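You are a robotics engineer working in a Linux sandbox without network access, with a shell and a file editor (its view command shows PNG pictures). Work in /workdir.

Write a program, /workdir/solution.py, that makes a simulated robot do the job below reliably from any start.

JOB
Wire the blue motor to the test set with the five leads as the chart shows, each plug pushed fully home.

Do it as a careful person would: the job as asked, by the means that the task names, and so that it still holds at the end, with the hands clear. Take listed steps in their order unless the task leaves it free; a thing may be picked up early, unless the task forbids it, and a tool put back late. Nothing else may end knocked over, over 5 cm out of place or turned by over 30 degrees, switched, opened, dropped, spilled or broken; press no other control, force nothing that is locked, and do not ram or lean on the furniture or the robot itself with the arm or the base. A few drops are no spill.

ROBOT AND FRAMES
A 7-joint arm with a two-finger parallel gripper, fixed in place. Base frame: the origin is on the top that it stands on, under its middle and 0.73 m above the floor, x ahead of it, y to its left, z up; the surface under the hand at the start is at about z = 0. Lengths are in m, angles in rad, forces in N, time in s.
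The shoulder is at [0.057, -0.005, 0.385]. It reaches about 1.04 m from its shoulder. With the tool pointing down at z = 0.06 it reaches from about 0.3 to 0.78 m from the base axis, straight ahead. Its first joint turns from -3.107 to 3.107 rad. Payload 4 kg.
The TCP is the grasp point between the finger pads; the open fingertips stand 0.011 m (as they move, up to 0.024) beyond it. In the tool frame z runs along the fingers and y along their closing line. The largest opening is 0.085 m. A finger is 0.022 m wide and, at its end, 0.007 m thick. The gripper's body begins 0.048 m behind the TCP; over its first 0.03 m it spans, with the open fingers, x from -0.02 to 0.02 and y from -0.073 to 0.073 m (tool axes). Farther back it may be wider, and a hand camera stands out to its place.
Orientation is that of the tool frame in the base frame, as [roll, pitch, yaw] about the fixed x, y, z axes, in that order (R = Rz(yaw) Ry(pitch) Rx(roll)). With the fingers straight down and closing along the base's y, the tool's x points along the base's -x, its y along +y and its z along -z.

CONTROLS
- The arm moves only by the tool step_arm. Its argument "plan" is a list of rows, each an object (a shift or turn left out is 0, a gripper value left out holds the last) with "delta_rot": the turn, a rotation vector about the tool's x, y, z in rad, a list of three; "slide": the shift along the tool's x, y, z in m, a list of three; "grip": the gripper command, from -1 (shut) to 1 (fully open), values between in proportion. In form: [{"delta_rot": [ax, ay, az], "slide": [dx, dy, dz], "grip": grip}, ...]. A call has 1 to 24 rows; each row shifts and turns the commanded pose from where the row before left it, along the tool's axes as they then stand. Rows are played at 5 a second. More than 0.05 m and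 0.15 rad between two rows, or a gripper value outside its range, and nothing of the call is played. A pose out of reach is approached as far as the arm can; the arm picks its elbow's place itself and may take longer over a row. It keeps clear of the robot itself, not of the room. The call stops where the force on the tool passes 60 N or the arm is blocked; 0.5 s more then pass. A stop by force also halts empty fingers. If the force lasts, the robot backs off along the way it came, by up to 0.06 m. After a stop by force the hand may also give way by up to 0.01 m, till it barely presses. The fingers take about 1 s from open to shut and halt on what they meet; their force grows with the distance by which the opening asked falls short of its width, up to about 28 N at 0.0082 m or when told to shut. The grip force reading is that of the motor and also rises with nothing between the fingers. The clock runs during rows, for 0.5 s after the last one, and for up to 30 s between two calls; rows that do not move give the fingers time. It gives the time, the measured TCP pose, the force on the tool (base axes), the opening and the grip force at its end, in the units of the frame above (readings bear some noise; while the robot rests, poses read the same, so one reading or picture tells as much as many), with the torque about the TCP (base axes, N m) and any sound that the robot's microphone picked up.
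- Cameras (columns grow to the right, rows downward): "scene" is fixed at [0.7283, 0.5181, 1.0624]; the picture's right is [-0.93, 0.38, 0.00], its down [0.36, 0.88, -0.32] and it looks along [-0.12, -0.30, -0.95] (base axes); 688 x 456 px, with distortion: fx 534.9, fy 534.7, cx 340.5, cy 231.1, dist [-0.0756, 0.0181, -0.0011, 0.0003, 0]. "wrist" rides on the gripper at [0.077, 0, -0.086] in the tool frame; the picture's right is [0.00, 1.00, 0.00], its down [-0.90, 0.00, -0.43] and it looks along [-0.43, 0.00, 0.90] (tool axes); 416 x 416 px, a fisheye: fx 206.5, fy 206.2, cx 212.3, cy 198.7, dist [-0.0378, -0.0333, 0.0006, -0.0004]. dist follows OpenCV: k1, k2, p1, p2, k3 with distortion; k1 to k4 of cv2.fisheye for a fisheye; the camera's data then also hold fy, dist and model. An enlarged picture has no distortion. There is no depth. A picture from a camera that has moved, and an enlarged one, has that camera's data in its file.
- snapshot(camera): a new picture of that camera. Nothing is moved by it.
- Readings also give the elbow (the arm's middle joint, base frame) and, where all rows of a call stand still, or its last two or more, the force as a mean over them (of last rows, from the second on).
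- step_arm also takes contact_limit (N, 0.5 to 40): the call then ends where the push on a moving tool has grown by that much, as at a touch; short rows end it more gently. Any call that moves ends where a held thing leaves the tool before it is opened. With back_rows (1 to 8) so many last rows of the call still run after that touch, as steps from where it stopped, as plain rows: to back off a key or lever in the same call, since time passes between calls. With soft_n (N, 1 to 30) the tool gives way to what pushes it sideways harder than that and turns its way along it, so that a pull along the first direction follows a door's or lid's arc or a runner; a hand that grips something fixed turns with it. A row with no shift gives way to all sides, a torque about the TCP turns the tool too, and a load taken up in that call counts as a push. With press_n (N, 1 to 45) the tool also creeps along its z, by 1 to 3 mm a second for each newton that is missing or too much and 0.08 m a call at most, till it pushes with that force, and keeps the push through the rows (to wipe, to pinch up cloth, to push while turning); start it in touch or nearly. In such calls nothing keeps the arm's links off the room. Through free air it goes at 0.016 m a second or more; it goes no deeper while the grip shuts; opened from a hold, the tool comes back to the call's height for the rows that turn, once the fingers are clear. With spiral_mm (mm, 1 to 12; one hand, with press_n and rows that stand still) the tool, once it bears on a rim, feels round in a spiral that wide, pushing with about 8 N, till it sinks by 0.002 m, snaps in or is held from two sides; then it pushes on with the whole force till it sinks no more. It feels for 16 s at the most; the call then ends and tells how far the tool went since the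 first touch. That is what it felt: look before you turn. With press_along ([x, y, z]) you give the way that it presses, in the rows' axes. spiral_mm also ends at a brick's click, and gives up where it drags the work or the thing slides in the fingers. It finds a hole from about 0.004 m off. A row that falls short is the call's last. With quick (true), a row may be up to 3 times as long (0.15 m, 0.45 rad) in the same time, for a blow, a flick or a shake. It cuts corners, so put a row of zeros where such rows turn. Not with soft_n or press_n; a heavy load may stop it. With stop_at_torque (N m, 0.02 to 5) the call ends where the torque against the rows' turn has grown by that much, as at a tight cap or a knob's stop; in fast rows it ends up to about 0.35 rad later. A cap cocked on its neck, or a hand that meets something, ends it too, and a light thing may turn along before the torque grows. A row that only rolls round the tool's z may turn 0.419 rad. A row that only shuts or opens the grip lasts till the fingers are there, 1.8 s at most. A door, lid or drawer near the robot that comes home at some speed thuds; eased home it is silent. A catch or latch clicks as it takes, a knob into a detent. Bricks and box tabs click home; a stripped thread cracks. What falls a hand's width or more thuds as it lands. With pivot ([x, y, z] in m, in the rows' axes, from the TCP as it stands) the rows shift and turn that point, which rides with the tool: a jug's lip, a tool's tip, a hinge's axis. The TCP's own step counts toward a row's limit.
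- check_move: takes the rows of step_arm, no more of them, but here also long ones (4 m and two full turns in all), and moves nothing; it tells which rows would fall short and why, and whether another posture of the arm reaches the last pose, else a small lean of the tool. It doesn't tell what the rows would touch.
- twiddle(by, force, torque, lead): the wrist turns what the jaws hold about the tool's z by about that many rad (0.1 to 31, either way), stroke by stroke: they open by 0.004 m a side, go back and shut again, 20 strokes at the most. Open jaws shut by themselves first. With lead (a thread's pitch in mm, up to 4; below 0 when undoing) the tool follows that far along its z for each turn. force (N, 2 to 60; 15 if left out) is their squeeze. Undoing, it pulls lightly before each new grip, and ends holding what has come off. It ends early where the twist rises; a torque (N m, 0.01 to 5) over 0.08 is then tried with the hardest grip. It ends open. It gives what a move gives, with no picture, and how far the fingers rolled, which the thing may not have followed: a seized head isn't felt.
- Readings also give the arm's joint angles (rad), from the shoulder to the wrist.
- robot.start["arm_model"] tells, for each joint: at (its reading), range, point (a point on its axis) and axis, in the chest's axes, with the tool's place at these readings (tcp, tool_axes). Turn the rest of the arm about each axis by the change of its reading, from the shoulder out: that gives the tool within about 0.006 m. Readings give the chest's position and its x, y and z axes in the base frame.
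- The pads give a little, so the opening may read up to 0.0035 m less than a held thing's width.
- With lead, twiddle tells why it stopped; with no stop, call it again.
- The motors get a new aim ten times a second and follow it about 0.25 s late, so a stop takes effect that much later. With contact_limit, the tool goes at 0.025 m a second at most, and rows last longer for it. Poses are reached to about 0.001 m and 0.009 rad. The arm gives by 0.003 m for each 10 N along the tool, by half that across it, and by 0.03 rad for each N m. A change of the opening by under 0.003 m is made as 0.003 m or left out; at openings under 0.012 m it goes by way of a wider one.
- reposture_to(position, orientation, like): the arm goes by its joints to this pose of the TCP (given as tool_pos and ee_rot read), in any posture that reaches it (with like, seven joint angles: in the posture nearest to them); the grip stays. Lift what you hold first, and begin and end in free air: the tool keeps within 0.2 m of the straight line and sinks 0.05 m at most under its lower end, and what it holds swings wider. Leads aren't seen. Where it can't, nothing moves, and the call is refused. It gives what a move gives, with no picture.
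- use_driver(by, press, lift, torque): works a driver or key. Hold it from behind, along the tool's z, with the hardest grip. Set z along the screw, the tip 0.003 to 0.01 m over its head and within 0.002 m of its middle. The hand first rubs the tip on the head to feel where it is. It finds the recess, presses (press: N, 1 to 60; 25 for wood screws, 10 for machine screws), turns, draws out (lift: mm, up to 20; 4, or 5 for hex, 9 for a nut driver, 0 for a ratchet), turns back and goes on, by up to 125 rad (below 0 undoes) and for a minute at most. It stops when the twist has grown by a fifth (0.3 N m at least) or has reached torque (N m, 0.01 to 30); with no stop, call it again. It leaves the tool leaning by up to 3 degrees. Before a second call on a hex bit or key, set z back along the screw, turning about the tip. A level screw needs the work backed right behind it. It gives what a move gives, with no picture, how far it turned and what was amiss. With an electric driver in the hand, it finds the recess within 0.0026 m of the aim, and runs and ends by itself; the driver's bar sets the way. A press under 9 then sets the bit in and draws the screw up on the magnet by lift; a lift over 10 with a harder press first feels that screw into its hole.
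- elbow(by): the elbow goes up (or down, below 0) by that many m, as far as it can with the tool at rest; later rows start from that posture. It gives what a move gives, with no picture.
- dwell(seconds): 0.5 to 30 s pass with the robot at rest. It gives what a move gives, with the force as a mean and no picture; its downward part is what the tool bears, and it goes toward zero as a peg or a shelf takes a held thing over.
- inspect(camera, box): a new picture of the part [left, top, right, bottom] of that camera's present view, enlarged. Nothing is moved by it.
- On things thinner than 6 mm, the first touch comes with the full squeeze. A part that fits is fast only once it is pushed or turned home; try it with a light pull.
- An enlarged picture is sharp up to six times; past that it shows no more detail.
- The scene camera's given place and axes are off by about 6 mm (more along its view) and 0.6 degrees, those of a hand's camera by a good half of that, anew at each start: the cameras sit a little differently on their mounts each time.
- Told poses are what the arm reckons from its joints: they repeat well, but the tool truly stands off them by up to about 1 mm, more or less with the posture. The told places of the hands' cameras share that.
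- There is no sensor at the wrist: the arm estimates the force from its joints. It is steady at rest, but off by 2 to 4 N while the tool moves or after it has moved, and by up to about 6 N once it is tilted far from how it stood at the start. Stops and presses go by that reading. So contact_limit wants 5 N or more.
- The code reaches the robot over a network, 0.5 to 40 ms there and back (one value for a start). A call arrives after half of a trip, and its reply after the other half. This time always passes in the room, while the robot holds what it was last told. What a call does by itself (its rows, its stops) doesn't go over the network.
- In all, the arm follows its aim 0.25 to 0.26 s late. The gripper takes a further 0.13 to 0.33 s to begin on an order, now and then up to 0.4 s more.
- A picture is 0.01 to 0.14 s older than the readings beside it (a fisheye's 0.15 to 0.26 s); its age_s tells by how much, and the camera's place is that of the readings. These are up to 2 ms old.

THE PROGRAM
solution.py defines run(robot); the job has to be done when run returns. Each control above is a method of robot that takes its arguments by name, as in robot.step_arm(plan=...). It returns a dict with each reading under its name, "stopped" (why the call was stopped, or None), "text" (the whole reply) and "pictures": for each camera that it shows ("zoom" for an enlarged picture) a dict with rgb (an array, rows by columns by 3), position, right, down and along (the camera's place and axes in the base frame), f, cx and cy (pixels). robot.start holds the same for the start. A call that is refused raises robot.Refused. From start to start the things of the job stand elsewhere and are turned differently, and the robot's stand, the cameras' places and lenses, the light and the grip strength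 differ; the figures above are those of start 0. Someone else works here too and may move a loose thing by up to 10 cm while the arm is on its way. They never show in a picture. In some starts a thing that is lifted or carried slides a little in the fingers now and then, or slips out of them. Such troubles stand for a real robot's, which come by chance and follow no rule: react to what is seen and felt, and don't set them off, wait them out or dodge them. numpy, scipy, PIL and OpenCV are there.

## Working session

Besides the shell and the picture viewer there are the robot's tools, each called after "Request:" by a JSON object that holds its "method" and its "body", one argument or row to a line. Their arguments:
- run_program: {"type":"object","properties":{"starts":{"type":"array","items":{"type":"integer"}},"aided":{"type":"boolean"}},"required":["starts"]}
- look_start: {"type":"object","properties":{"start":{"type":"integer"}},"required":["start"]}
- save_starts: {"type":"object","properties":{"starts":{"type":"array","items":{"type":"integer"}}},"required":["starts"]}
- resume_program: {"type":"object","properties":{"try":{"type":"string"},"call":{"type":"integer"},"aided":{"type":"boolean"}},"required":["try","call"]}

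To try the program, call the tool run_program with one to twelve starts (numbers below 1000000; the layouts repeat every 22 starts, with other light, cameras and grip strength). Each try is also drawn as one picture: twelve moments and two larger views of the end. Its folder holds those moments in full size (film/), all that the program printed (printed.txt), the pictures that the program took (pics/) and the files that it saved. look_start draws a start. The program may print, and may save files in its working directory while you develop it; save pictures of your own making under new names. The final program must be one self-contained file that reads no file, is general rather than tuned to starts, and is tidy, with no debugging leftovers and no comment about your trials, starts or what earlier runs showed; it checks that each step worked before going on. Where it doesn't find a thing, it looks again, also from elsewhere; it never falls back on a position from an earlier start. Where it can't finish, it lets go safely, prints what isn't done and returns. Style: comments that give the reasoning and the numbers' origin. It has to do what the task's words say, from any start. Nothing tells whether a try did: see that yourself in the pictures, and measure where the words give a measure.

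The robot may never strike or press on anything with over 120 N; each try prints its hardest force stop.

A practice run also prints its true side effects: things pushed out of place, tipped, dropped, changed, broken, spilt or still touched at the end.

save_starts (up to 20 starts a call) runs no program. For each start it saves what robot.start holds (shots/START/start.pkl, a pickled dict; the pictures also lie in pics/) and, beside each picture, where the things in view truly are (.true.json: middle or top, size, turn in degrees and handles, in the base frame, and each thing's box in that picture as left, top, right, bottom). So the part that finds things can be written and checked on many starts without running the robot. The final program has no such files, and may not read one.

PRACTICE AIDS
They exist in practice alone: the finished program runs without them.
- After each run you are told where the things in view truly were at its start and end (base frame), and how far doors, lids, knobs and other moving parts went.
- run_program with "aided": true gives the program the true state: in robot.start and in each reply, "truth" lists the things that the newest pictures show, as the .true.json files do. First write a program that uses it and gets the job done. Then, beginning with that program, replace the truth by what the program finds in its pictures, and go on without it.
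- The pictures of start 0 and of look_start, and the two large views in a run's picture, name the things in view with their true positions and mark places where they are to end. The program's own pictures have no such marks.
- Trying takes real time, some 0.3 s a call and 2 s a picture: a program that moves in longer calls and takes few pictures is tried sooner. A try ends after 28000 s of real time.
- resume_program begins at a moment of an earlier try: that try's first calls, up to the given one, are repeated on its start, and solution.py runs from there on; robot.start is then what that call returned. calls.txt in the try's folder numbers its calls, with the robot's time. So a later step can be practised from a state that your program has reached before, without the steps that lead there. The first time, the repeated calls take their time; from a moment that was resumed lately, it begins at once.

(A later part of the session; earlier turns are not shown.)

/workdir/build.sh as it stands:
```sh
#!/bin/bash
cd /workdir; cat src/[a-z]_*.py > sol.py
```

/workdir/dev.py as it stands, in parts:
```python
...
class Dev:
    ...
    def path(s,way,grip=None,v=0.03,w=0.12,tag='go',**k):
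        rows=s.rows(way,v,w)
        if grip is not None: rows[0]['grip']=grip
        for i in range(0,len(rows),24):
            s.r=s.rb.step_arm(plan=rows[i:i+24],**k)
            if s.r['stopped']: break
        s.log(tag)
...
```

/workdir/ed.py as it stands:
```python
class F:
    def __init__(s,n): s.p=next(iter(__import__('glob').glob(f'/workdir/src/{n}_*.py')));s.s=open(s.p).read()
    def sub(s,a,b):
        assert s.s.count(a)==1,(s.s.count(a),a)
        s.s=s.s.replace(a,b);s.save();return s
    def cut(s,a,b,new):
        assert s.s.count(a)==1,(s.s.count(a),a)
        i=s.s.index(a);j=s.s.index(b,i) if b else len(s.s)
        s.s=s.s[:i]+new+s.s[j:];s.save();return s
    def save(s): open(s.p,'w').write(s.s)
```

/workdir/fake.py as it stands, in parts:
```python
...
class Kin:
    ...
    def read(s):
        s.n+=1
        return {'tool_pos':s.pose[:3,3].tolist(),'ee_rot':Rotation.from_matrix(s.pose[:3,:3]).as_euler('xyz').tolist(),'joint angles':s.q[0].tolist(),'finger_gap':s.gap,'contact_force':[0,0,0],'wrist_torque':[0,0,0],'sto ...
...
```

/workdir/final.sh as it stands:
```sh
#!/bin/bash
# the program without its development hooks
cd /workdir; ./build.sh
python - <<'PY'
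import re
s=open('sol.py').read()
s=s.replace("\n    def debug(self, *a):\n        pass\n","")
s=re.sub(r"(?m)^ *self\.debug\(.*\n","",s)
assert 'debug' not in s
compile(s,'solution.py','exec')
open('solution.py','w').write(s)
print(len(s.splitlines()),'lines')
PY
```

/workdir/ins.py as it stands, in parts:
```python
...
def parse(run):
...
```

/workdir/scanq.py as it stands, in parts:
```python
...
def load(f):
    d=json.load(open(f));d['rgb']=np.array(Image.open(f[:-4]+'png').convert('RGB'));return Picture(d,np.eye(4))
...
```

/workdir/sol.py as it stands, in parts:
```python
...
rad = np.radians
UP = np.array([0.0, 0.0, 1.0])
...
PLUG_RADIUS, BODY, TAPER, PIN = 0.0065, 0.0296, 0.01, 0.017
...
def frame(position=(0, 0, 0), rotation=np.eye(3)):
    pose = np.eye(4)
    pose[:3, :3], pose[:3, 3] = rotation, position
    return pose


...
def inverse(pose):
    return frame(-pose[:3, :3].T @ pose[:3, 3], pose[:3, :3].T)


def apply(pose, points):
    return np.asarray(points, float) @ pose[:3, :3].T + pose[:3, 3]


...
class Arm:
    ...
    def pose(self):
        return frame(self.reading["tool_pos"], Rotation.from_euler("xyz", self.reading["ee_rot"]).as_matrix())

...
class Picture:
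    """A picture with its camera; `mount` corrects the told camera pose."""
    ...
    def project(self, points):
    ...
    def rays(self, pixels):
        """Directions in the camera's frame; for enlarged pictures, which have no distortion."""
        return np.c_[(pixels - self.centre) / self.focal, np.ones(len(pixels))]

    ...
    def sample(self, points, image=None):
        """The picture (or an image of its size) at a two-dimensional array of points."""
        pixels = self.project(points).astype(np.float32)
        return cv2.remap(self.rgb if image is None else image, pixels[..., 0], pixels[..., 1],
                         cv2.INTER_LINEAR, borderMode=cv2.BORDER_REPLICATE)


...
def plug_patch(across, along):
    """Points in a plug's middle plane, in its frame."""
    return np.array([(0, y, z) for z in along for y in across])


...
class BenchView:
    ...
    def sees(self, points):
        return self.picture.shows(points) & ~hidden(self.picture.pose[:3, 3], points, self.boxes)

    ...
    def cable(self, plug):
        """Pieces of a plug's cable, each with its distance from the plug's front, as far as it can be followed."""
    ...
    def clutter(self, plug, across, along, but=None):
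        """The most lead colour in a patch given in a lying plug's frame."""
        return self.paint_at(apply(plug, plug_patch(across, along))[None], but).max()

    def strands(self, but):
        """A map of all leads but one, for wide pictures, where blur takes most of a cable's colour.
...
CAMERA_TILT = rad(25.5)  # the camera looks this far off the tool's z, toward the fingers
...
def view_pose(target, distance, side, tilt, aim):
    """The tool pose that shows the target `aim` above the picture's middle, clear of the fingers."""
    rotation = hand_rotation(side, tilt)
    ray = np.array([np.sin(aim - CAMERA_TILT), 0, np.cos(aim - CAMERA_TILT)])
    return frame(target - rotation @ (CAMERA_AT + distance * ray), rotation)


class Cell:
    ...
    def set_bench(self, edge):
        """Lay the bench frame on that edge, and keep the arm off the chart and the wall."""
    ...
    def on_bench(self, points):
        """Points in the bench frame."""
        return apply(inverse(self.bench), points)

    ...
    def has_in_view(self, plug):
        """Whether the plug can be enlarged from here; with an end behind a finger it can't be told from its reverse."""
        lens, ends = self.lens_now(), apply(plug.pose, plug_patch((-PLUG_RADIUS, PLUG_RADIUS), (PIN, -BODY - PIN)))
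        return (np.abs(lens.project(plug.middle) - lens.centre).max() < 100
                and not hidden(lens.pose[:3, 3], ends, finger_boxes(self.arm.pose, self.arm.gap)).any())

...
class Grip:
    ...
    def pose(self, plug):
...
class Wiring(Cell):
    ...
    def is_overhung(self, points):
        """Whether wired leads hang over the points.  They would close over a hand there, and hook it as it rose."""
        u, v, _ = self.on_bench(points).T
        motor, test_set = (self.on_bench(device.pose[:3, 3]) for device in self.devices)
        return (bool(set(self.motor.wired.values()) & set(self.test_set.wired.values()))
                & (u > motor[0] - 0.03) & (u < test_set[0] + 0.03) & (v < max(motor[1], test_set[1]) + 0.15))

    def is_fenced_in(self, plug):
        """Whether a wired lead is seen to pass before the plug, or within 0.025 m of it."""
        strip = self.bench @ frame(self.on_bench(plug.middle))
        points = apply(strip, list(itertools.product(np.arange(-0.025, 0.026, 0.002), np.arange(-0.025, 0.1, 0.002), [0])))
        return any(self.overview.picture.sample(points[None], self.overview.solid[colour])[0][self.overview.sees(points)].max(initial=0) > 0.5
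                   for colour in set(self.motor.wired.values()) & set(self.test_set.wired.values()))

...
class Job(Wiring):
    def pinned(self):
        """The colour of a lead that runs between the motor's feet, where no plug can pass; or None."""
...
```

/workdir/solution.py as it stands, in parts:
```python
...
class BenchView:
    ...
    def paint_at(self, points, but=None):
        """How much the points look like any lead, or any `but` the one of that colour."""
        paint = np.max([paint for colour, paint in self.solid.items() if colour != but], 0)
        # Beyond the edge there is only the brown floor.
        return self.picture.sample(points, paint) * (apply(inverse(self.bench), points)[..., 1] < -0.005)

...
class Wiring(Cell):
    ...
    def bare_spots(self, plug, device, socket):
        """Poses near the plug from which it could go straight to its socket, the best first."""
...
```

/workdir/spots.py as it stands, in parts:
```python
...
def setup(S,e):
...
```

View /workdir/v/m.png

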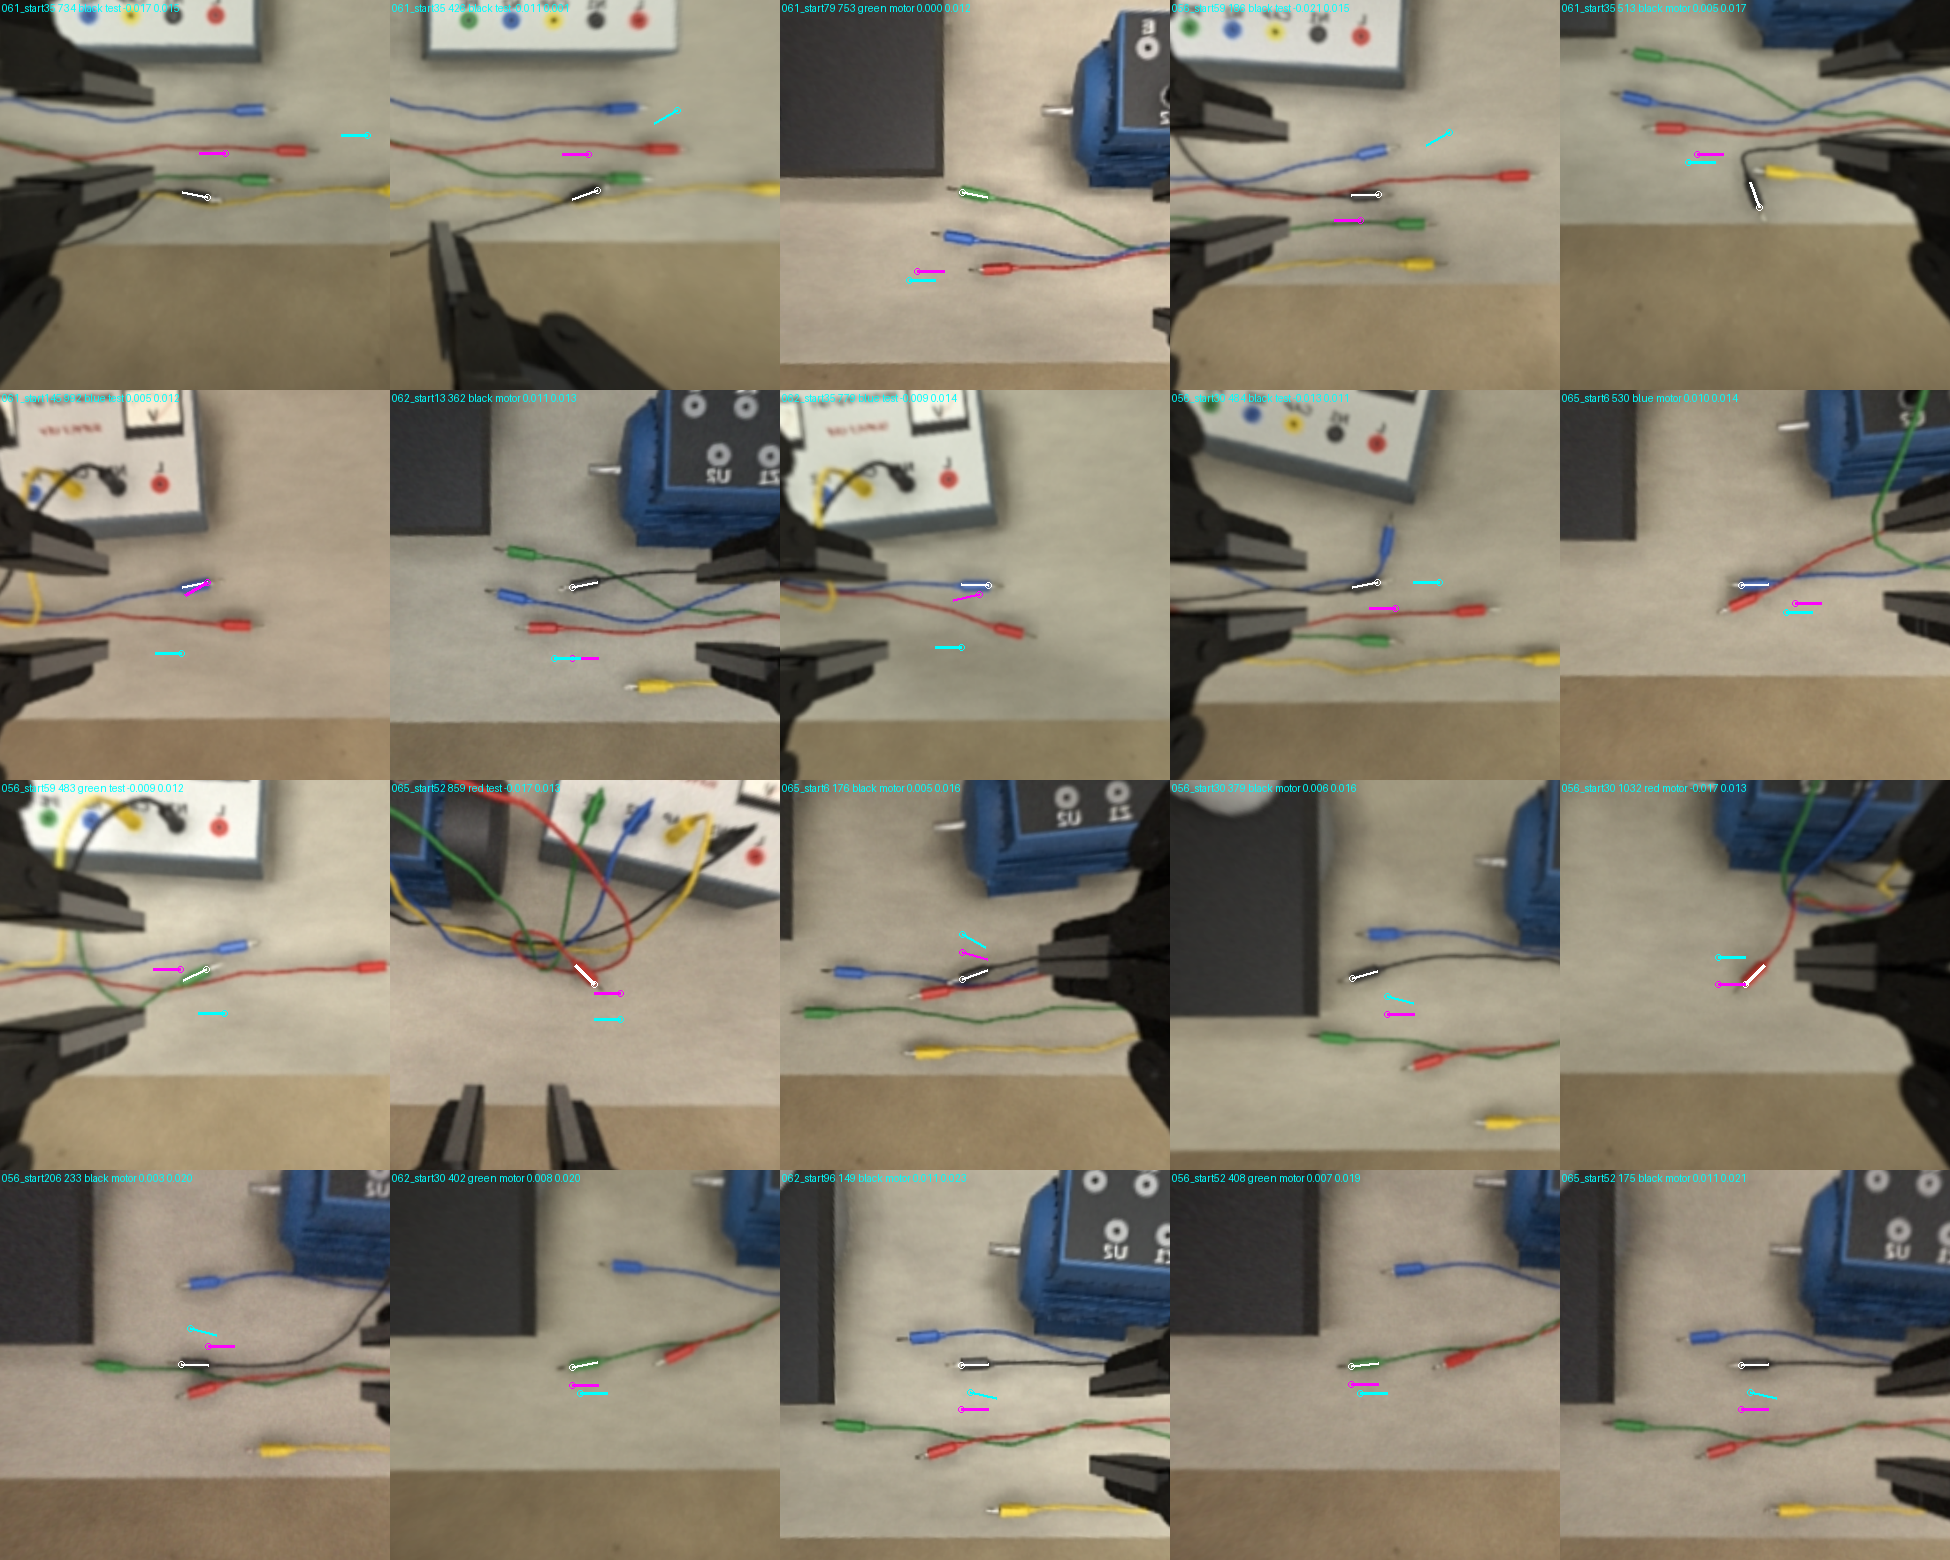

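```bash
cd /workdir; cat > pin2.py <<'E'
from spots import *
from sol import *
def first(r):
    for l in open(r+'/log.txt'):
        w=l.split()
        if len(w)>2 and w[1]=='pic' and 'pinned' in l: return int(w[0])
def test(r):
    n=first(r)
    if not n: return None
    st=pickle.load(open(r+'/start.pkl','rb'));o=pickle.load(open(f"{r}/rec/{n:04d}.pkl",'rb'));res=[]
    for blur in (0,0.7,1.0):
        c=Job(types.SimpleNamespace(start=st));s=o['state'];c.arm.reading=o['last'];c.mount=s['mount'];c.motor.pose=s['motor'];c.test_set.pose=s['test_set'];c.set_bench(s['bench'])
        pic=dict(o['pic'])
        if blur: pic['rgb']=cv2.GaussianBlur(pic['rgb'],(0,0),blur)
        c.look_down=lambda *a,**k:True;c.snapshot=lambda:Picture(pic,c.mount)
        col=c.pinned();info=''
        if not blur:
            g=c.overview.grid;sh=np.percentile(c.overview.picture.sample(g,c.overview.paint['red'])[c.overview.in_sight],99.7)
        for p in c.loose:
            ps=list(c.overview.cable(p));u,v,_=apply(inverse(c.motor.pose),(ps[-1][1] if ps else p).pose[:3,3])
            if abs(v)<0.06 and u>-0.25: info+=f' {p.colour}:{len(ps)}({u:.3f},{v:.3f})'
        res.append(f'{col}{info}')
    return int(r.split('start')[1])%22,r[5:],round(float(sh),2),res
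if __name__=='__main__':
    import os
    runs=[r for r in sorted(glob.glob('runs/0[56]*')) if os.path.exists(r+'/log.txt') and os.path.exists(r+'/start.pkl')]
    with Pool(2) as P: R=sorted(x for x in P.map(test,runs) if x)
    print(len(R),sorted({x[0] for x in R}))
    for x in R:
        if any(y!='None' for y in x[3]): print(*x)
E
time OMP_NUM_THREADS=1 OPENBLAS_NUM_THREADS=1 python pin2.py
```

```text
42 [0, 1, 2, 3, 4, 5, 6, 7, 8, 9, 10, 13, 15, 16]
1 065_start1 0.27 ['None black:32(0.166,0.047)', 'None black:32(0.166,0.047)', 'None']
7 056_start205 0.29 ['black black:11(-0.092,0.020)', 'black black:11(-0.092,0.020)', 'black black:11(-0.093,0.020)']
7 065_start7 0.32 ['black black:11(-0.092,0.019)', 'black black:12(-0.085,0.021)', 'black black:12(-0.085,0.020)']
8 062_start206 0.3 ['None', 'None blue:6(-0.104,0.060)', 'None']
8 062_start30 0.26 ['None blue:6(-0.103,0.060)', 'None', 'None']
8 062_start8 0.32 ['None', 'None blue:7(-0.096,0.060)', 'None']
8 062_start96 0.46 ['None', 'None', 'None blue:7(-0.095,0.060)']
9 056_start207 0.33 ['None black:32(0.136,0.054)', 'None black:32(0.133,0.054)', 'None']
10 056_start208 0.22 ['black black:11(-0.086,0.012)', 'black black:11(-0.086,0.012)', 'black black:10(-0.092,0.010)']
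10 056_start54 0.23 ['black black:10(-0.092,0.011)', 'black black:11(-0.085,0.012)', 'black black:11(-0.085,0.012)']
13 056_start13 0.32 ['None black:20(0.108,0.054)', 'None black:20(0.108,0.054)', 'None']
15 056_start213 0.27 ['black black:7(-0.088,-0.007)', 'black black:7(-0.088,-0.008)', 'black black:7(-0.087,-0.008)']
15 056_start59 0.14 ['black black:7(-0.089,-0.008)', 'black black:7(-0.088,-0.008)', 'black black:7(-0.088,-0.008)']
real	0m55.861s
user	1m39.358s
sys	0m1.714s
```

```bash
cd /workdir; cat > rear.py <<'E'
from spots import *
from sol import *
def takes():
    ev=[]
    for r in sorted(glob.glob('runs/056*')+glob.glob('runs/06[125]*')):
        L=open(r+'/log.txt').read().splitlines();n=0;ov=zm=None;cur=None;ovs=[]
        for l in L:
            w=l.split()
            if not w: continue
            if w[0].isdigit():
                n=int(w[0])
                if w[1]=='pic' and 'overlook' in l: ov=n;ovs.append(n)
                if w[1]=='pic' and 'look_closer' in l: zm=n
            elif l.startswith('DBG ====='): head=w[2:];cur=None
            elif (l.strip()=='DBG rings' or l.startswith('DBG rear') or l.startswith('DBG rough')) and ov:
                cur=dict(run=r,n=n,ov=ov,zm=zm,colour=head[0],dev=head[1],kind=w[1],ovs=ovs,after=[]);ev.append(cur)
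            elif cur is not None and l.startswith('DBG') and w[1] in('TROUBLE','push'): cur['after'].append(' '.join(w[1:])[:40])
    return ev
def truth(r,n):
    t=pickle.load(open(f"{r}/rec/{n:04d}.pkl",'rb'))['truth'] or []
    return [(x['name'].split()[0],np.array(x.get('middle',x.get('top')))) for x in t if x['name'].endswith('plug')]
def one(e):
    z=pickle.load(open(f"{e['run']}/rec/{e['zm']:04d}.pkl",'rb'));s=z['state'];p=Picture(z['pic'],s['mount'])
    ray=p.pose[:3,:3]@p.rays(np.array([p.rgb.shape[1::-1]])/2)[0];at=p.pose[:3,3]-ray*p.pose[2,3]/ray[2]
    e['plug']=apply(inverse(s['bench']),at)[:2]
    c,plug,dev,_=setup(sol,e);o=c.overview
    behind=np.arange(-0.15,-BODY,0.002);pts=apply(plug.pose,plug_patch(np.linspace(-0.012,0.012,13),behind))
    e['old']=o.clutter(plug.pose,np.linspace(-0.012,0.012,13),behind,but=plug.colour)>0.5
    S=o.strands(plug.colour);e['new']=(o.picture.sample(pts[None],S)[0]*o.sees(pts)).max()>0.5
    e['inland']=c.on_bench(apply(plug.pose,behind[:,None]*UP))[:,1].max()<-0.07
    e['overhung']=bool(c.is_overhung(plug.middle));e['fenced']=c.is_fenced_in(plug)
    strip=c.bench@frame(c.on_bench(plug.middle));pts=apply(strip,list(itertools.product(np.arange(-0.025,0.026,0.002),np.arange(-0.025,0.1,0.002),[0])))
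    e['fenced2']=(o.picture.sample(pts[None],S)[0]*o.sees(pts)).max()>0.5
    a=[(k,q) for m in e['ovs'] if m<=e['ov'] for k,q in truth(e['run'],m)][-16:]
    nxt=[m for m in e['ovs'] if m>e['ov']][:1];e['drag']=0
    for m in nxt:
        for k,q in truth(e['run'],m):
            ds=[np.linalg.norm(q-q0) for k0,q0 in a if k0==k]
            if k!=e['colour'] and ds and not any(k in d.wired.values() for d in c.devices) and len(ds)>=2: e['drag']=max(e['drag'],min(ds))
    return e
if __name__=='__main__':
    ev=takes();print(len(ev))
    with Pool(2) as P: ev=P.map(one,ev,chunksize=8)
    pickle.dump(ev,open('rear.pkl','wb'))
E
python - <<'E'
import pickle,glob
f=sorted(glob.glob('/workdir/runs/065_start6/rec/*.pkl'))[14];t=pickle.load(open(f,'rb'));print(t['who'],t['truth'][:6])
E
time OMP_NUM_THREADS=1 OPENBLAS_NUM_THREADS=1 timeout 560 python rear.py
```

```text
re_lead/trouble_in/connect/wire/remeasure/read_rings/enlarge [{'name': 'red test lead', 'centre': [0.562, 0.235, 0.009], 'corners': [[0.843, 0.229, 0.006], [0.843, 0.229, 0.006], [0.283, 0.263, 0.007], [0.283, 0.263, 0.007]], 'top_z': 0.019}, {'name': 'red plug', 'centre': [0.871, 0.229, 0.006], 'size': [0.013, 0.013, 0.055], 'yaw': 90.0, 'tilt': 90, 'foot_top_z': [0.0, 0.013]}, {'name': 'red plug', 'centre': [0.254, 0.267, 0.006], 'size': [0.013, 0.013, 0.055], 'yaw': -99.0, 'tilt': 90, 'foot_top_z': [0.0, 0.013]}, {'name': 'black test lead', 'centre': [0.552, 0.188, 0.079], 'corners': [[0.681, 0.081, 0.199], [0.662, 0.128, 0.206], [0.326, 0.2, 0.007], [0.326, 0.2, 0.007]], 'top_z': 0.215}, {'name': 'black plug', 'centre': [0.679, 0.081, 0.156], 'size': [0.013, 0.013, 0.055], 'yaw': -52.0, 'tilt': 1, 'foot_top_z': [0.128, 0.184]}, {'name': 'black plug', 'centre': [0.298, 0.198, 0.007], 'size': [0.013, 0.013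, 0.055], 'yaw': -87.0, 'tilt': 90, 'foot_top_z': [-0.003, 0.016]}]
605
multiprocessing.pool.RemoteTraceback: 
"""
Traceback (most recent call last):
  File "/workdir/rear.py", line 38, in one
    ds=[np.linalg.norm(q-q0) for k0,q0 in a if k0==k]
                       ~^~~
TypeError: unsupported operand type(s) for -: 'NoneType' and 'NoneType'
"""

The above exception was the direct cause of the following exception:

Traceback (most recent call last):
  File "/workdir/rear.py", line 43, in <module>
    with Pool(2) as P: ev=P.map(one,ev,chunksize=8)
                          ~~~~~^^^^^^^^^^^^^^^^^^^^
TypeError: unsupported operand type(s) for -: 'NoneType' and 'NoneType'

real	0m44.104s
user	1m23.151s
sys	0m1.485s
```

```bash
cd /workdir; sed -i "s/np.array(x.get('middle',x.get('top')))/np.array(x['centre'])/" rear.py; time OMP_NUM_THREADS=1 OPENBLAS_NUM_THREADS=1 timeout 560 python rear.py; python - <<'E'
import pickle,numpy as np
from collections import Counter
ev=pickle.load(open('/workdir/rear.pkl','rb'))
G={}
for e in ev:
    if any('push True' in a for a in e['after']): G.setdefault((e['kind'],e['dev'],bool(e['old']),bool(e['new']),bool(e['inland'])),[]).append(e)
for k in sorted(G):
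    d=np.array([e['drag'] for e in G[k]]);print(k,len(d),'drag>3cm',(d>0.03).sum(),'>8cm',(d>0.08).sum(),[(e['run'][5:],e['n'],round(e['drag'],2)) for e in G[k] if e['drag']>0.08][:8])
print('rear all',[(e['run'][5:],e['n'],e['after']) for e in ev if e['kind']=='rear' and not any('push True' in a for a in e['after'])])
for e in ev:
    if e['overhung']: print(e['run'][5:],e['n'],e['colour'],e['dev'],e['kind'],'fenced',e['fenced'],e['fenced2'],e['after'])
E
```

```text
605
('rear', 'motor', True, False, True) 6 drag>3cm 1 >8cm 0 []
('rear', 'motor', True, True, True) 35 drag>3cm 7 >8cm 2 [('056_start206', 498, np.float64(0.1)), ('065_start74', 402, np.float64(0.1))]
('rear', 'test', True, False, True) 21 drag>3cm 12 >8cm 0 []
('rear', 'test', True, True, True) 8 drag>3cm 0 >8cm 0 []
('rings', 'motor', False, False, False) 5 drag>3cm 0 >8cm 0 []
('rings', 'motor', False, False, True) 51 drag>3cm 0 >8cm 0 []
('rings', 'motor', False, True, False) 7 drag>3cm 2 >8cm 1 [('065_start52', 494, np.float64(0.16))]
('rings', 'motor', False, True, True) 11 drag>3cm 0 >8cm 0 []
('rings', 'motor', True, False, False) 24 drag>3cm 1 >8cm 0 []
('rings', 'motor', True, False, True) 3 drag>3cm 0 >8cm 0 []
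('rings', 'motor', True, True, False) 11 drag>3cm 0 >8cm 0 []
('rings', 'motor', True, True, True) 2 drag>3cm 0 >8cm 0 []
('rings', 'test', False, False, False) 20 drag>3cm 0 >8cm 0 []
('rings', 'test', False, False, True) 53 drag>3cm 1 >8cm 0 []
('rings', 'test', False, True, False) 26 drag>3cm 0 >8cm 0 []
('rings', 'test', False, True, True) 10 drag>3cm 0 >8cm 0 []
('rings', 'test', True, False, False) 3 drag>3cm 0 >8cm 0 []
('rings', 'test', True, False, True) 1 drag>3cm 0 >8cm 0 []
('rings', 'test', True, True, False) 5 drag>3cm 2 >8cm 1 [('056_start205', 180, np.float64(0.62))]
('rings', 'test', True, True, True) 1 drag>3cm 0 >8cm 0 []
('rough', 'motor', False, False, True) 12 drag>3cm 4 >8cm 1 [('065_start74', 501, np.float64(0.09))]
('rough', 'motor', False, True, False) 1 drag>3cm 1 >8cm 0 []
('rough', 'motor', False, True, True) 8 drag>3cm 5 >8cm 1 [('065_start52', 594, np.float64(0.14))]
('rough', 'motor', True, False, False) 1 drag>3cm 1 >8cm 1 [('061_start35', 1039, np.float64(0.13))]
('rough', 'motor', True, False, True) 1 drag>3cm 0 >8cm 0 []
('rough', 'motor', True, True, True) 19 drag>3cm 10 >8cm 9 [('056_start52', 408, np.float64(0.09)), ('056_start74', 373, np.float64(0.09)), ('062_start206', 395, np.float64(0.09)), ('062_start30', 402, np.float64(0.11)), ('062_start52', 390, np.float64(0.09)), ('062_start74', 426, np.float64(0.09)), ('062_start8', 383, np.float64(0.09)), ('062_start96', 374, np.float64(0.09))]
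('rough', 'test', False, False, True) 34 drag>3cm 0 >8cm 0 []
('rough', 'test', False, True, False) 1 drag>3cm 0 >8cm 0 []
('rough', 'test', False, True, True) 9 drag>3cm 1 >8cm 1 [('056_start30', 484, np.float64(0.18))]
('rough', 'test', True, False, True) 2 drag>3cm 0 >8cm 0 []
('rough', 'test', True, True, False) 2 drag>3cm 0 >8cm 0 []
('rough', 'test', True, True, True) 12 drag>3cm 3 >8cm 2 [('056_start59', 186, np.float64(0.14)), ('065_start6', 462, np.float64(0.1))]
rear all [('062_start206', 133, ['push False -6.3']), ('062_start57', 672, ['TROUBLE the arm stopped: stopped in row '])]
062_start206 844 red test rough fenced True True []
062_start206 889 red test rough fenced False False []
062_start206 931 red test rough fenced False False []
062_start206 972 red test rough fenced False False []
062_start206 1010 red test rough fenced False False []
062_start206 1046 red test rough fenced False False []
062_start206 1105 red motor rough fenced False False ['push True -12.3']
065_start52 819 red test rough fenced True True []
065_start52 859 red test rough fenced False True ['TROUBLE the fingers landed on something']
065_start52 890 red test rough fenced False True ['TROUBLE the fingers landed on something']
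065_start52 925 red test rough fenced False True ['TROUBLE the fingers landed on something']
065_start52 963 red test rough fenced False True ['TROUBLE the fingers landed on something']
065_start52 1001 red test rough fenced False True ['TROUBLE the fingers landed on something']
065_start52 1038 red test rough fenced False True []
065_start52 1113 red motor rough fenced True True []
065_start52 1794 red test rough fenced True True ["TROUBLE the fingers didn't get the lead "]
065_start52 1831 red test rough fenced True True []
real	5m7.987s
user	9m57.337s
sys	0m4.196s
```

View /workdir/runs/065_start1/film.png

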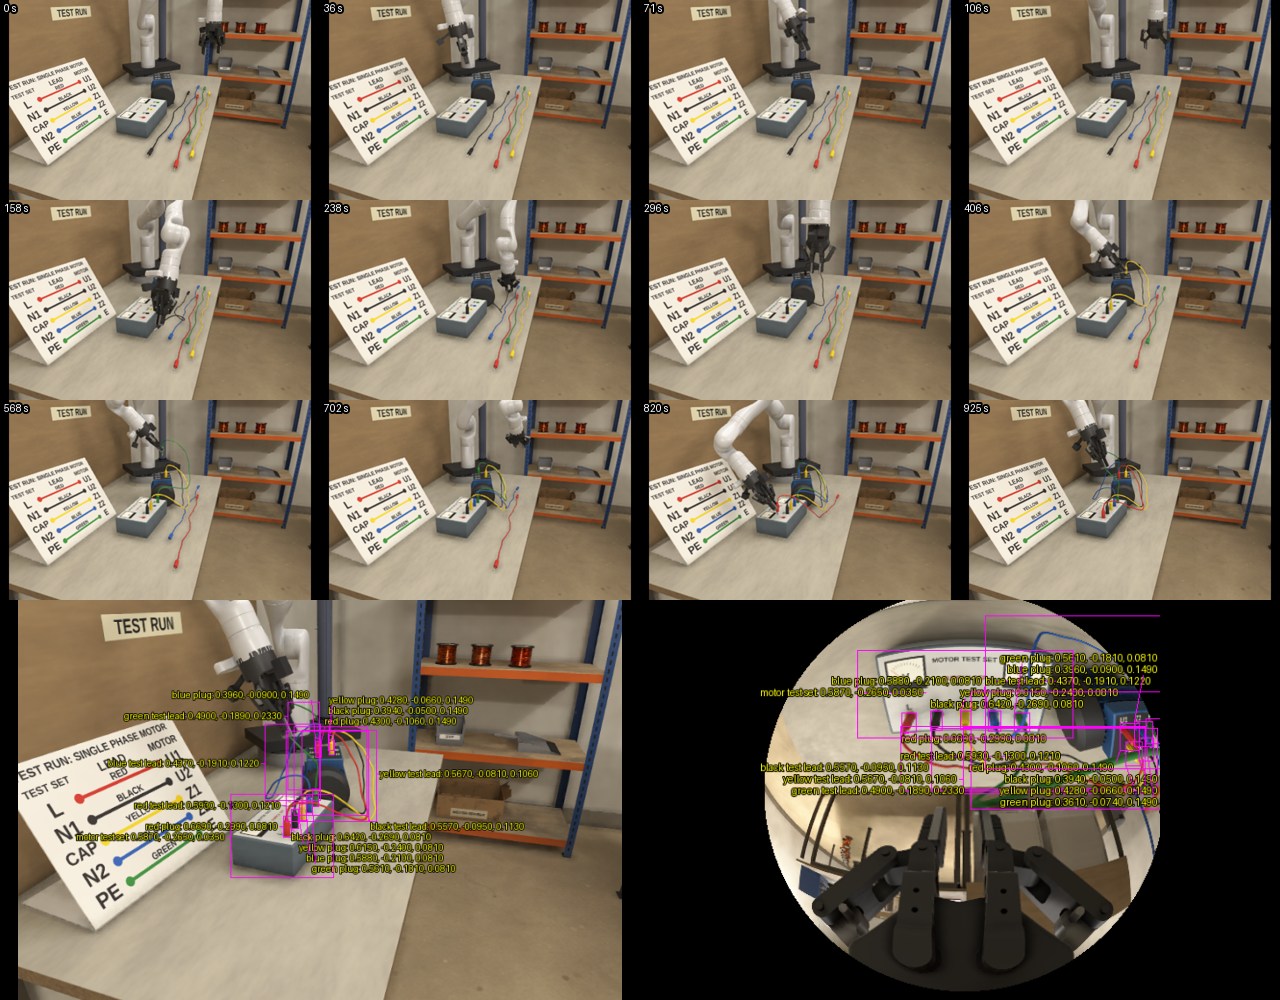

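```bash
cd /workdir; tail -42 runs/065_start1/log.txt | cut -c1-190; ls runs/065_start1/film
```

```text
575 step t 874.9 p [0.4695, 0.1096, 0.054] F [0.1, -0.4, -0.4] gap 0.0216 q [0.0, 1.2, 0.3, 1.4, 2.4, -1.4, -0.2] ect/take/pick_up/move/attempt/play 
576 step t 875.6 p [0.4702, 0.1093, 0.0402] F [-0.2, 0.6, 1.1] gap 0.0216 q [0.0, 1.3, 0.3, 1.3, 2.4, -1.4, -0.2] ick_up/settle_at/move/attempt/play 
577 step t 877.5 p [0.4704, 0.1096, 0.0248] F [0.0, -0.1, 1.1] gap 0.0216 q [0.0, 1.3, 0.3, 1.3, 2.4, -1.4, -0.2] /take/pick_up/shut_on/attempt/play ['stopped in row 5: the force on the tool
578 step t 878.8 p [0.4704, 0.1098, 0.025] F [0.0, 0.7, 1.0] gap 0.0127 q [0.0, 1.3, 0.3, 1.3, 2.4, -1.4, -0.2] /take/pick_up/shut_on/open_to/play 
579 step t 881.0 p [0.513, 0.0638, 0.1749] F [-0.7, 1.3, -0.7] gap 0.0127 q [-0.1, 1.3, 0.3, 0.9, 2.4, -2.0, -0.4] nnect/wire/carry/move/attempt/play 
580 step t 883.1 p [0.4939, 0.0256, 0.215] F [-0.2, 1.1, -0.4] gap 0.0127 q [-0.1, 0.9, 0.2, 1.3, 2.6, -1.6, 0.3] nnect/wire/carry/move/attempt/play 
581 step t 885.3 p [0.4768, -0.0078, 0.2487] F [0.3, 0.8, -2.5] gap 0.0127 q [-0.3, 0.6, 0.1, 1.7, 2.7, -1.2, 1.0] nnect/wire/carry/move/attempt/play 
582 step t 887.5 p [0.4638, -0.0329, 0.2742] F [0.2, 1.7, -1.5] gap 0.0132 q [-0.7, 0.5, -0.2, 2.0, 2.4, -0.9, 2.0] nnect/wire/carry/move/attempt/play 
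583 step t 889.6 p [0.4858, -0.1273, 0.2815] F [1.7, 0.3, -0.9] gap 0.0132 q [-0.9, 0.6, -0.2, 1.7, 2.5, -1.1, 2.3] nnect/wire/carry/move/attempt/play 
584 step t 891.0 p [0.4671, -0.1697, 0.2465] F [0.9, 0.8, -1.1] gap 0.0127 q [-0.9, 0.7, -0.1, 1.7, 2.5, -1.1, 2.4] nnect/wire/carry/move/attempt/play 
585 dwel t 892.0 p [0.467, -0.1695, 0.2463] F [0.7, 1.1, -1.2] gap 0.0127 q [-0.9, 0.7, -0.1, 1.7, 2.5, -1.1, 2.4] _lead/trouble_in/connect/wire/rest 
586 pic zoom f 976.0 onnect/wire/remeasure/read_rings/enlarge
DBG rings ['U1'] [ 0.4 -0.7  0. ]
587 pic zoom f 840.0 rouble_in/connect/wire/held_pose/enlarge
DBG over -0.5 6.4 [-0.5 -0.2  0.1]
588 step t 895.6 p [0.4664, -0.1711, 0.1914] F [0.3, 0.4, -1.2] gap 0.0127 q [-0.9, 0.8, -0.1, 1.7, 2.5, -1.0, 2.4] in/connect/wire/enter/attempt/play 
589 step t 900.4 p [0.4262, -0.1151, 0.1878] F [-0.6, -0.1, -0.6] gap 0.0127 q [-0.9, 0.7, -0.2, 2.0, 2.4, -0.9, 2.5] in/connect/wire/enter/attempt/play 
590 step t 901.1 p [0.4232, -0.1239, 0.1875] F [-0.4, 1.6, -0.3] gap 0.0127 q [-1.0, 0.7, -0.2, 2.0, 2.4, -0.9, 2.5] /enter/settle_at/move/attempt/play 
591 step t 901.9 p [0.4229, -0.1238, 0.1882] F [-0.5, 0.8, -0.6] gap 0.0127 q [-1.0, 0.7, -0.2, 2.0, 2.4, -0.9, 2.5] /enter/settle_at/move/attempt/play 
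592 step t 903.7 p [0.4228, -0.1233, 0.18] F [1.0, -0.3, 5.8] gap 0.0127 q [-1.0, 0.7, -0.2, 2.0, 2.4, -0.9, 2.6] in/connect/wire/enter/attempt/play 
DBG hop 5.9
593 step t 906.8 p [0.4224, -0.1234, 0.1686] F [0.5, 0.6, 1.7] gap 0.0127 q [-1.0, 0.8, -0.2, 2.0, 2.4, -0.9, 2.6] onnect/wire/push_home/attempt/play ['heard: snap', 'stopped in row 13: the 
DBG push True -11.4
594 step t 907.9 p [0.4225, -0.1235, 0.1685] F [-2.2, 0.1, 20.5] gap 0.0127 q [-1.0, 0.8, -0.2, 2.0, 2.4, -0.9, 2.6] ouble_in/connect/wire/bottoms/play 
DBG pressed 168.5 20 1
595 step t 909.1 p [0.4226, -0.1232, 0.1687] F [0.0, 0.7, 3.8] gap 0.0127 q [-1.0, 0.8, -0.2, 2.0, 2.4, -0.9, 2.6] ouble_in/connect/wire/bottoms/play 
DBG pressed 168.7 4 1
596 step t 910.4 p [0.4224, -0.1231, 0.1677] F [-0.2, -0.1, 0.6] gap 0.0216 q [-1.0, 0.8, -0.2, 2.0, 2.4, -0.8, 2.6] connect/wire/leave_in/open_to/play 
597 step t 911.4 p [0.4104, -0.1472, 0.1979] F [0.3, 0.7, -1.6] gap 0.0216 q [-1.0, 0.7, -0.2, 1.9, 2.5, -1.0, 2.5] connect/wire/leave_in/attempt/play 
598 step t 913.1 p [0.4114, -0.1474, 0.2746] F [0.3, 1.1, -0.8] gap 0.0216 q [-1.0, 0.6, -0.1, 1.9, 2.5, -1.1, 2.4] ckets/face/go_to/rise/attempt/play 
600 step t 914.4 p [0.3889, -0.1062, 0.2768] F [1.6, 0.8, -0.9] gap 0.0216 q [-0.8, 0.3, -0.1, 2.0, 2.7, -0.9, 2.1] ace/go_to/travel/move/attempt/play 
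601 step t 915.3 p [0.3893, -0.1037, 0.2514] F [0.2, 1.9, -0.7] gap 0.0216 q [-0.8, 0.4, -0.1, 2.1, 2.6, -0.9, 2.2] ckets/face/go_to/move/attempt/play 
602 dwel t 916.3 p [0.3894, -0.1045, 0.252] F [0.4, 1.6, -1.0] gap 0.0216 q [-0.8, 0.4, -0.1, 2.1, 2.6, -0.9, 2.2] e_in/check_sockets/face/go_to/rest 
603 pic zoom f 737.2 uble_in/check_sockets/read_rings/enlarge
604 step t 917.1 p [0.3892, -0.1048, 0.2758] F [1.7, 1.4, -2.6] gap 0.0216 q [-0.8, 0.3, -0.1, 2.0, 2.7, -0.9, 2.1] ckets/face/go_to/rise/attempt/play 
606 step t 919.5 p [0.5354, -0.2145, 0.2767] F [0.5, 1.3, -1.1] gap 0.0216 q [-0.7, 0.6, -0.0, 1.6, 2.6, -1.0, 1.8] ace/go_to/travel/move/attempt/play 
607 step t 920.5 p [0.5942, -0.2592, 0.276] F [-0.2, 2.5, -1.7] gap 0.0216 q [-0.7, 0.7, 0.0, 1.3, 2.6, -1.1, 1.7] ace/go_to/travel/move/attempt/play 
608 step t 921.8 p [0.5933, -0.2609, 0.1847] F [1.1, 0.6, 0.3] gap 0.0216 q [-0.7, 0.8, -0.0, 1.4, 2.6, -0.9, 1.8] ckets/face/go_to/move/attempt/play 
609 dwel t 922.8 p [0.5936, -0.2607, 0.1854] F [1.1, 0.6, 0.4] gap 0.0216 q [-0.7, 0.8, -0.0, 1.4, 2.6, -0.9, 1.8] e_in/check_sockets/face/go_to/rest 
610 pic zoom f 381.0 uble_in/check_sockets/read_rings/enlarge
611 step t 924.8 p [0.5936, -0.261, 0.2757] F [-0.1, 0.6, -0.4] gap 0.0216 q [-0.7, 0.7, 0.0, 1.3, 2.6, -1.1, 1.7] work/rise/attempt/play 
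DBG ===== END 10 t 924.8 real 1408
00_0s.png
01_36s.png
02_71s.png
03_106s.png
04_158s.png
05_238s.png
06_296s.png
07_406s.png
08_568s.png
09_702s.png
10_820s.png
11_925s.png
```

```bash
cd /workdir; cat > inview.py <<'E'
from spots import *
from sol import *
ev=pickle.load(open('rear.pkl','rb'))[::4]
def one(e):
    c,plug,dev,_=setup(sol,e);o=pickle.load(open(f"{e['run']}/rec/{e['ov']:04d}.pkl",'rb'));c.arm.reading=o['last']
    cam=c.overview.picture;old=np.abs(cam.project(plug.middle)-cam.centre).max()<=100;new=c.has_in_view(plug)
    res=[]
    for lean in (0,20,-20):
        t=view_pose(plug.middle,0.38,0.3,CAMERA_TILT-rad(15)+rad(lean),rad(15));c.arm.reading=dict(o['last'],tool_pos=t[:3,3],ee_rot=Rotation.from_matrix(t[:3,:3]).as_euler('xyz'));res.append(bool(c.has_in_view(plug)))
    return bool(old),bool(new),all(res)
if __name__=='__main__':
    from collections import Counter
    with Pool(2) as P: print(Counter(P.map(one,ev,chunksize=8)))
E
OMP_NUM_THREADS=1 OPENBLAS_NUM_THREADS=1 python inview.py; ./final.sh; diff final_v3.py solution.py; awk 'length>130' solution.py | wc -l; cp solution.py final_v4.py; rm -rf src_ctx18; cp -r src src_ctx18
```

```text
Counter({(True, True, True): 125, (False, False, True): 26, (True, False, True): 1})
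2091 lines
859c859
<         self.paint = paints(tint)
---
>         self.logs, self.paint = logs.astype(np.float32), paints(tint)
863c863,864
<         narrow = cv2.morphologyEx(dark.astype(np.float32), cv2.MORPH_TOPHAT, np.ones((width, width)))
---
>         self.window = np.ones((width, width))
>         narrow = cv2.morphologyEx(dark.astype(np.float32), cv2.MORPH_TOPHAT, self.window)
949a951,963
>     def strands(self, but):
>         """A map of all leads but one, for wide pictures, where blur takes most of a cable's colour.
> 
>         It still dips below the bench to both sides, by 0.3 or more in red, green or blue; the grain has 0.1.
>         """
>         dips = cv2.morphologyEx(self.logs, cv2.MORPH_BLACKHAT, self.window)
>         # The deepest dips tell the colour for their fringes too; green, the palest, has a tint of 0.3 times their depth.
>         core = np.sqrt(cv2.GaussianBlur(dips ** 2, (0, 0), 1.2))
>         tint = -tint_of(core)
>         nearest = np.argmin([np.abs(wrap(np.angle(tint) - rad(hue))) for hue, _ in TINTS.values()], axis=0)
>         colours = np.where(np.abs(tint) > 0.19 * core.max(2), np.array(list(TINTS))[nearest], "black")
>         return ramp(dips.max(2), 0.15, 0.4) * (colours != but)
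> 
952c966
<         bare = self.in_sight & (self.paint_at(self.grid, but) < 0.4)
---
>         bare = self.in_sight & (np.maximum(self.paint_at(self.grid, but), self.picture.sample(self.grid, self.strands(but))) < 0.4)
1012,1014c1026,1027
<     def enlarge(self, points):
<         """An enlarged picture of the part of the wrist camera's view that holds the points."""
<         # The camera's told place rides with the tool, so the lens's first picture tells the box.
---
>     def lens_now(self):
>         """The wrist camera as it stands; its told place rides with the tool, so that takes no new picture."""
1016a1030,1034
>         return lens
> 
>     def enlarge(self, points):
>         """An enlarged picture of the part of the wrist camera's view that holds the points."""
>         lens = self.lens_now()
1179a1198,1203
>     def has_in_view(self, plug):
>         """Whether the plug can be enlarged from here; with an end behind a finger it can't be told from its reverse."""
>         lens, ends = self.lens_now(), apply(plug.pose, plug_patch((-PLUG_RADIUS, PLUG_RADIUS), (PIN, -BODY - PIN)))
>         return (np.abs(lens.project(plug.middle) - lens.centre).max() < 100
>                 and not hidden(lens.pose[:3, 3], ends, finger_boxes(self.arm.pose, self.arm.gap)).any())
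> 
1203,1204c1227
<                 camera = self.overview.picture
<                 if np.abs(camera.project(plug.middle) - camera.centre).max() > 100:
---
>                 if not self.has_in_view(plug):
4
```

```bash
cd /workdir; python - <<'E'
from ed import F
F('c').sub('''        bare = self.in_sight & (np.maximum(self.paint_at(self.grid, but), self.picture.sample(self.grid, self.strands(but))) < 0.4)
''','''        leads = np.maximum(self.paint_at(self.grid, but), self.picture.sample(self.grid, self.strands(but)))
        bare = self.in_sight & (leads < 0.4)
''')
E
./final.sh; awk 'length>130 {print FNR": "length}' solution.py; python -c "
import ast;ast.parse(open('solution.py').read())"; grep -nE "open\(|pickle|truth|debug|start [0-9]|trial run" solution.py; cp solution.py final_v4.py; rm -rf src_ctx18; cp -r src src_ctx18
python - <<'E'
import pickle,numpy as np,spots,sol
ev=pickle.load(open('/workdir/spots.pkl','rb'))
for e in ev[:3]:
    c,plug,dev,s=spots.setup(sol,e);print(np.allclose(next(c.bare_spots(plug,dev,s)),e['new']))
E
```

```text
2092 lines
1326: 142
1371: 131
1717: 131
True
True
True
```

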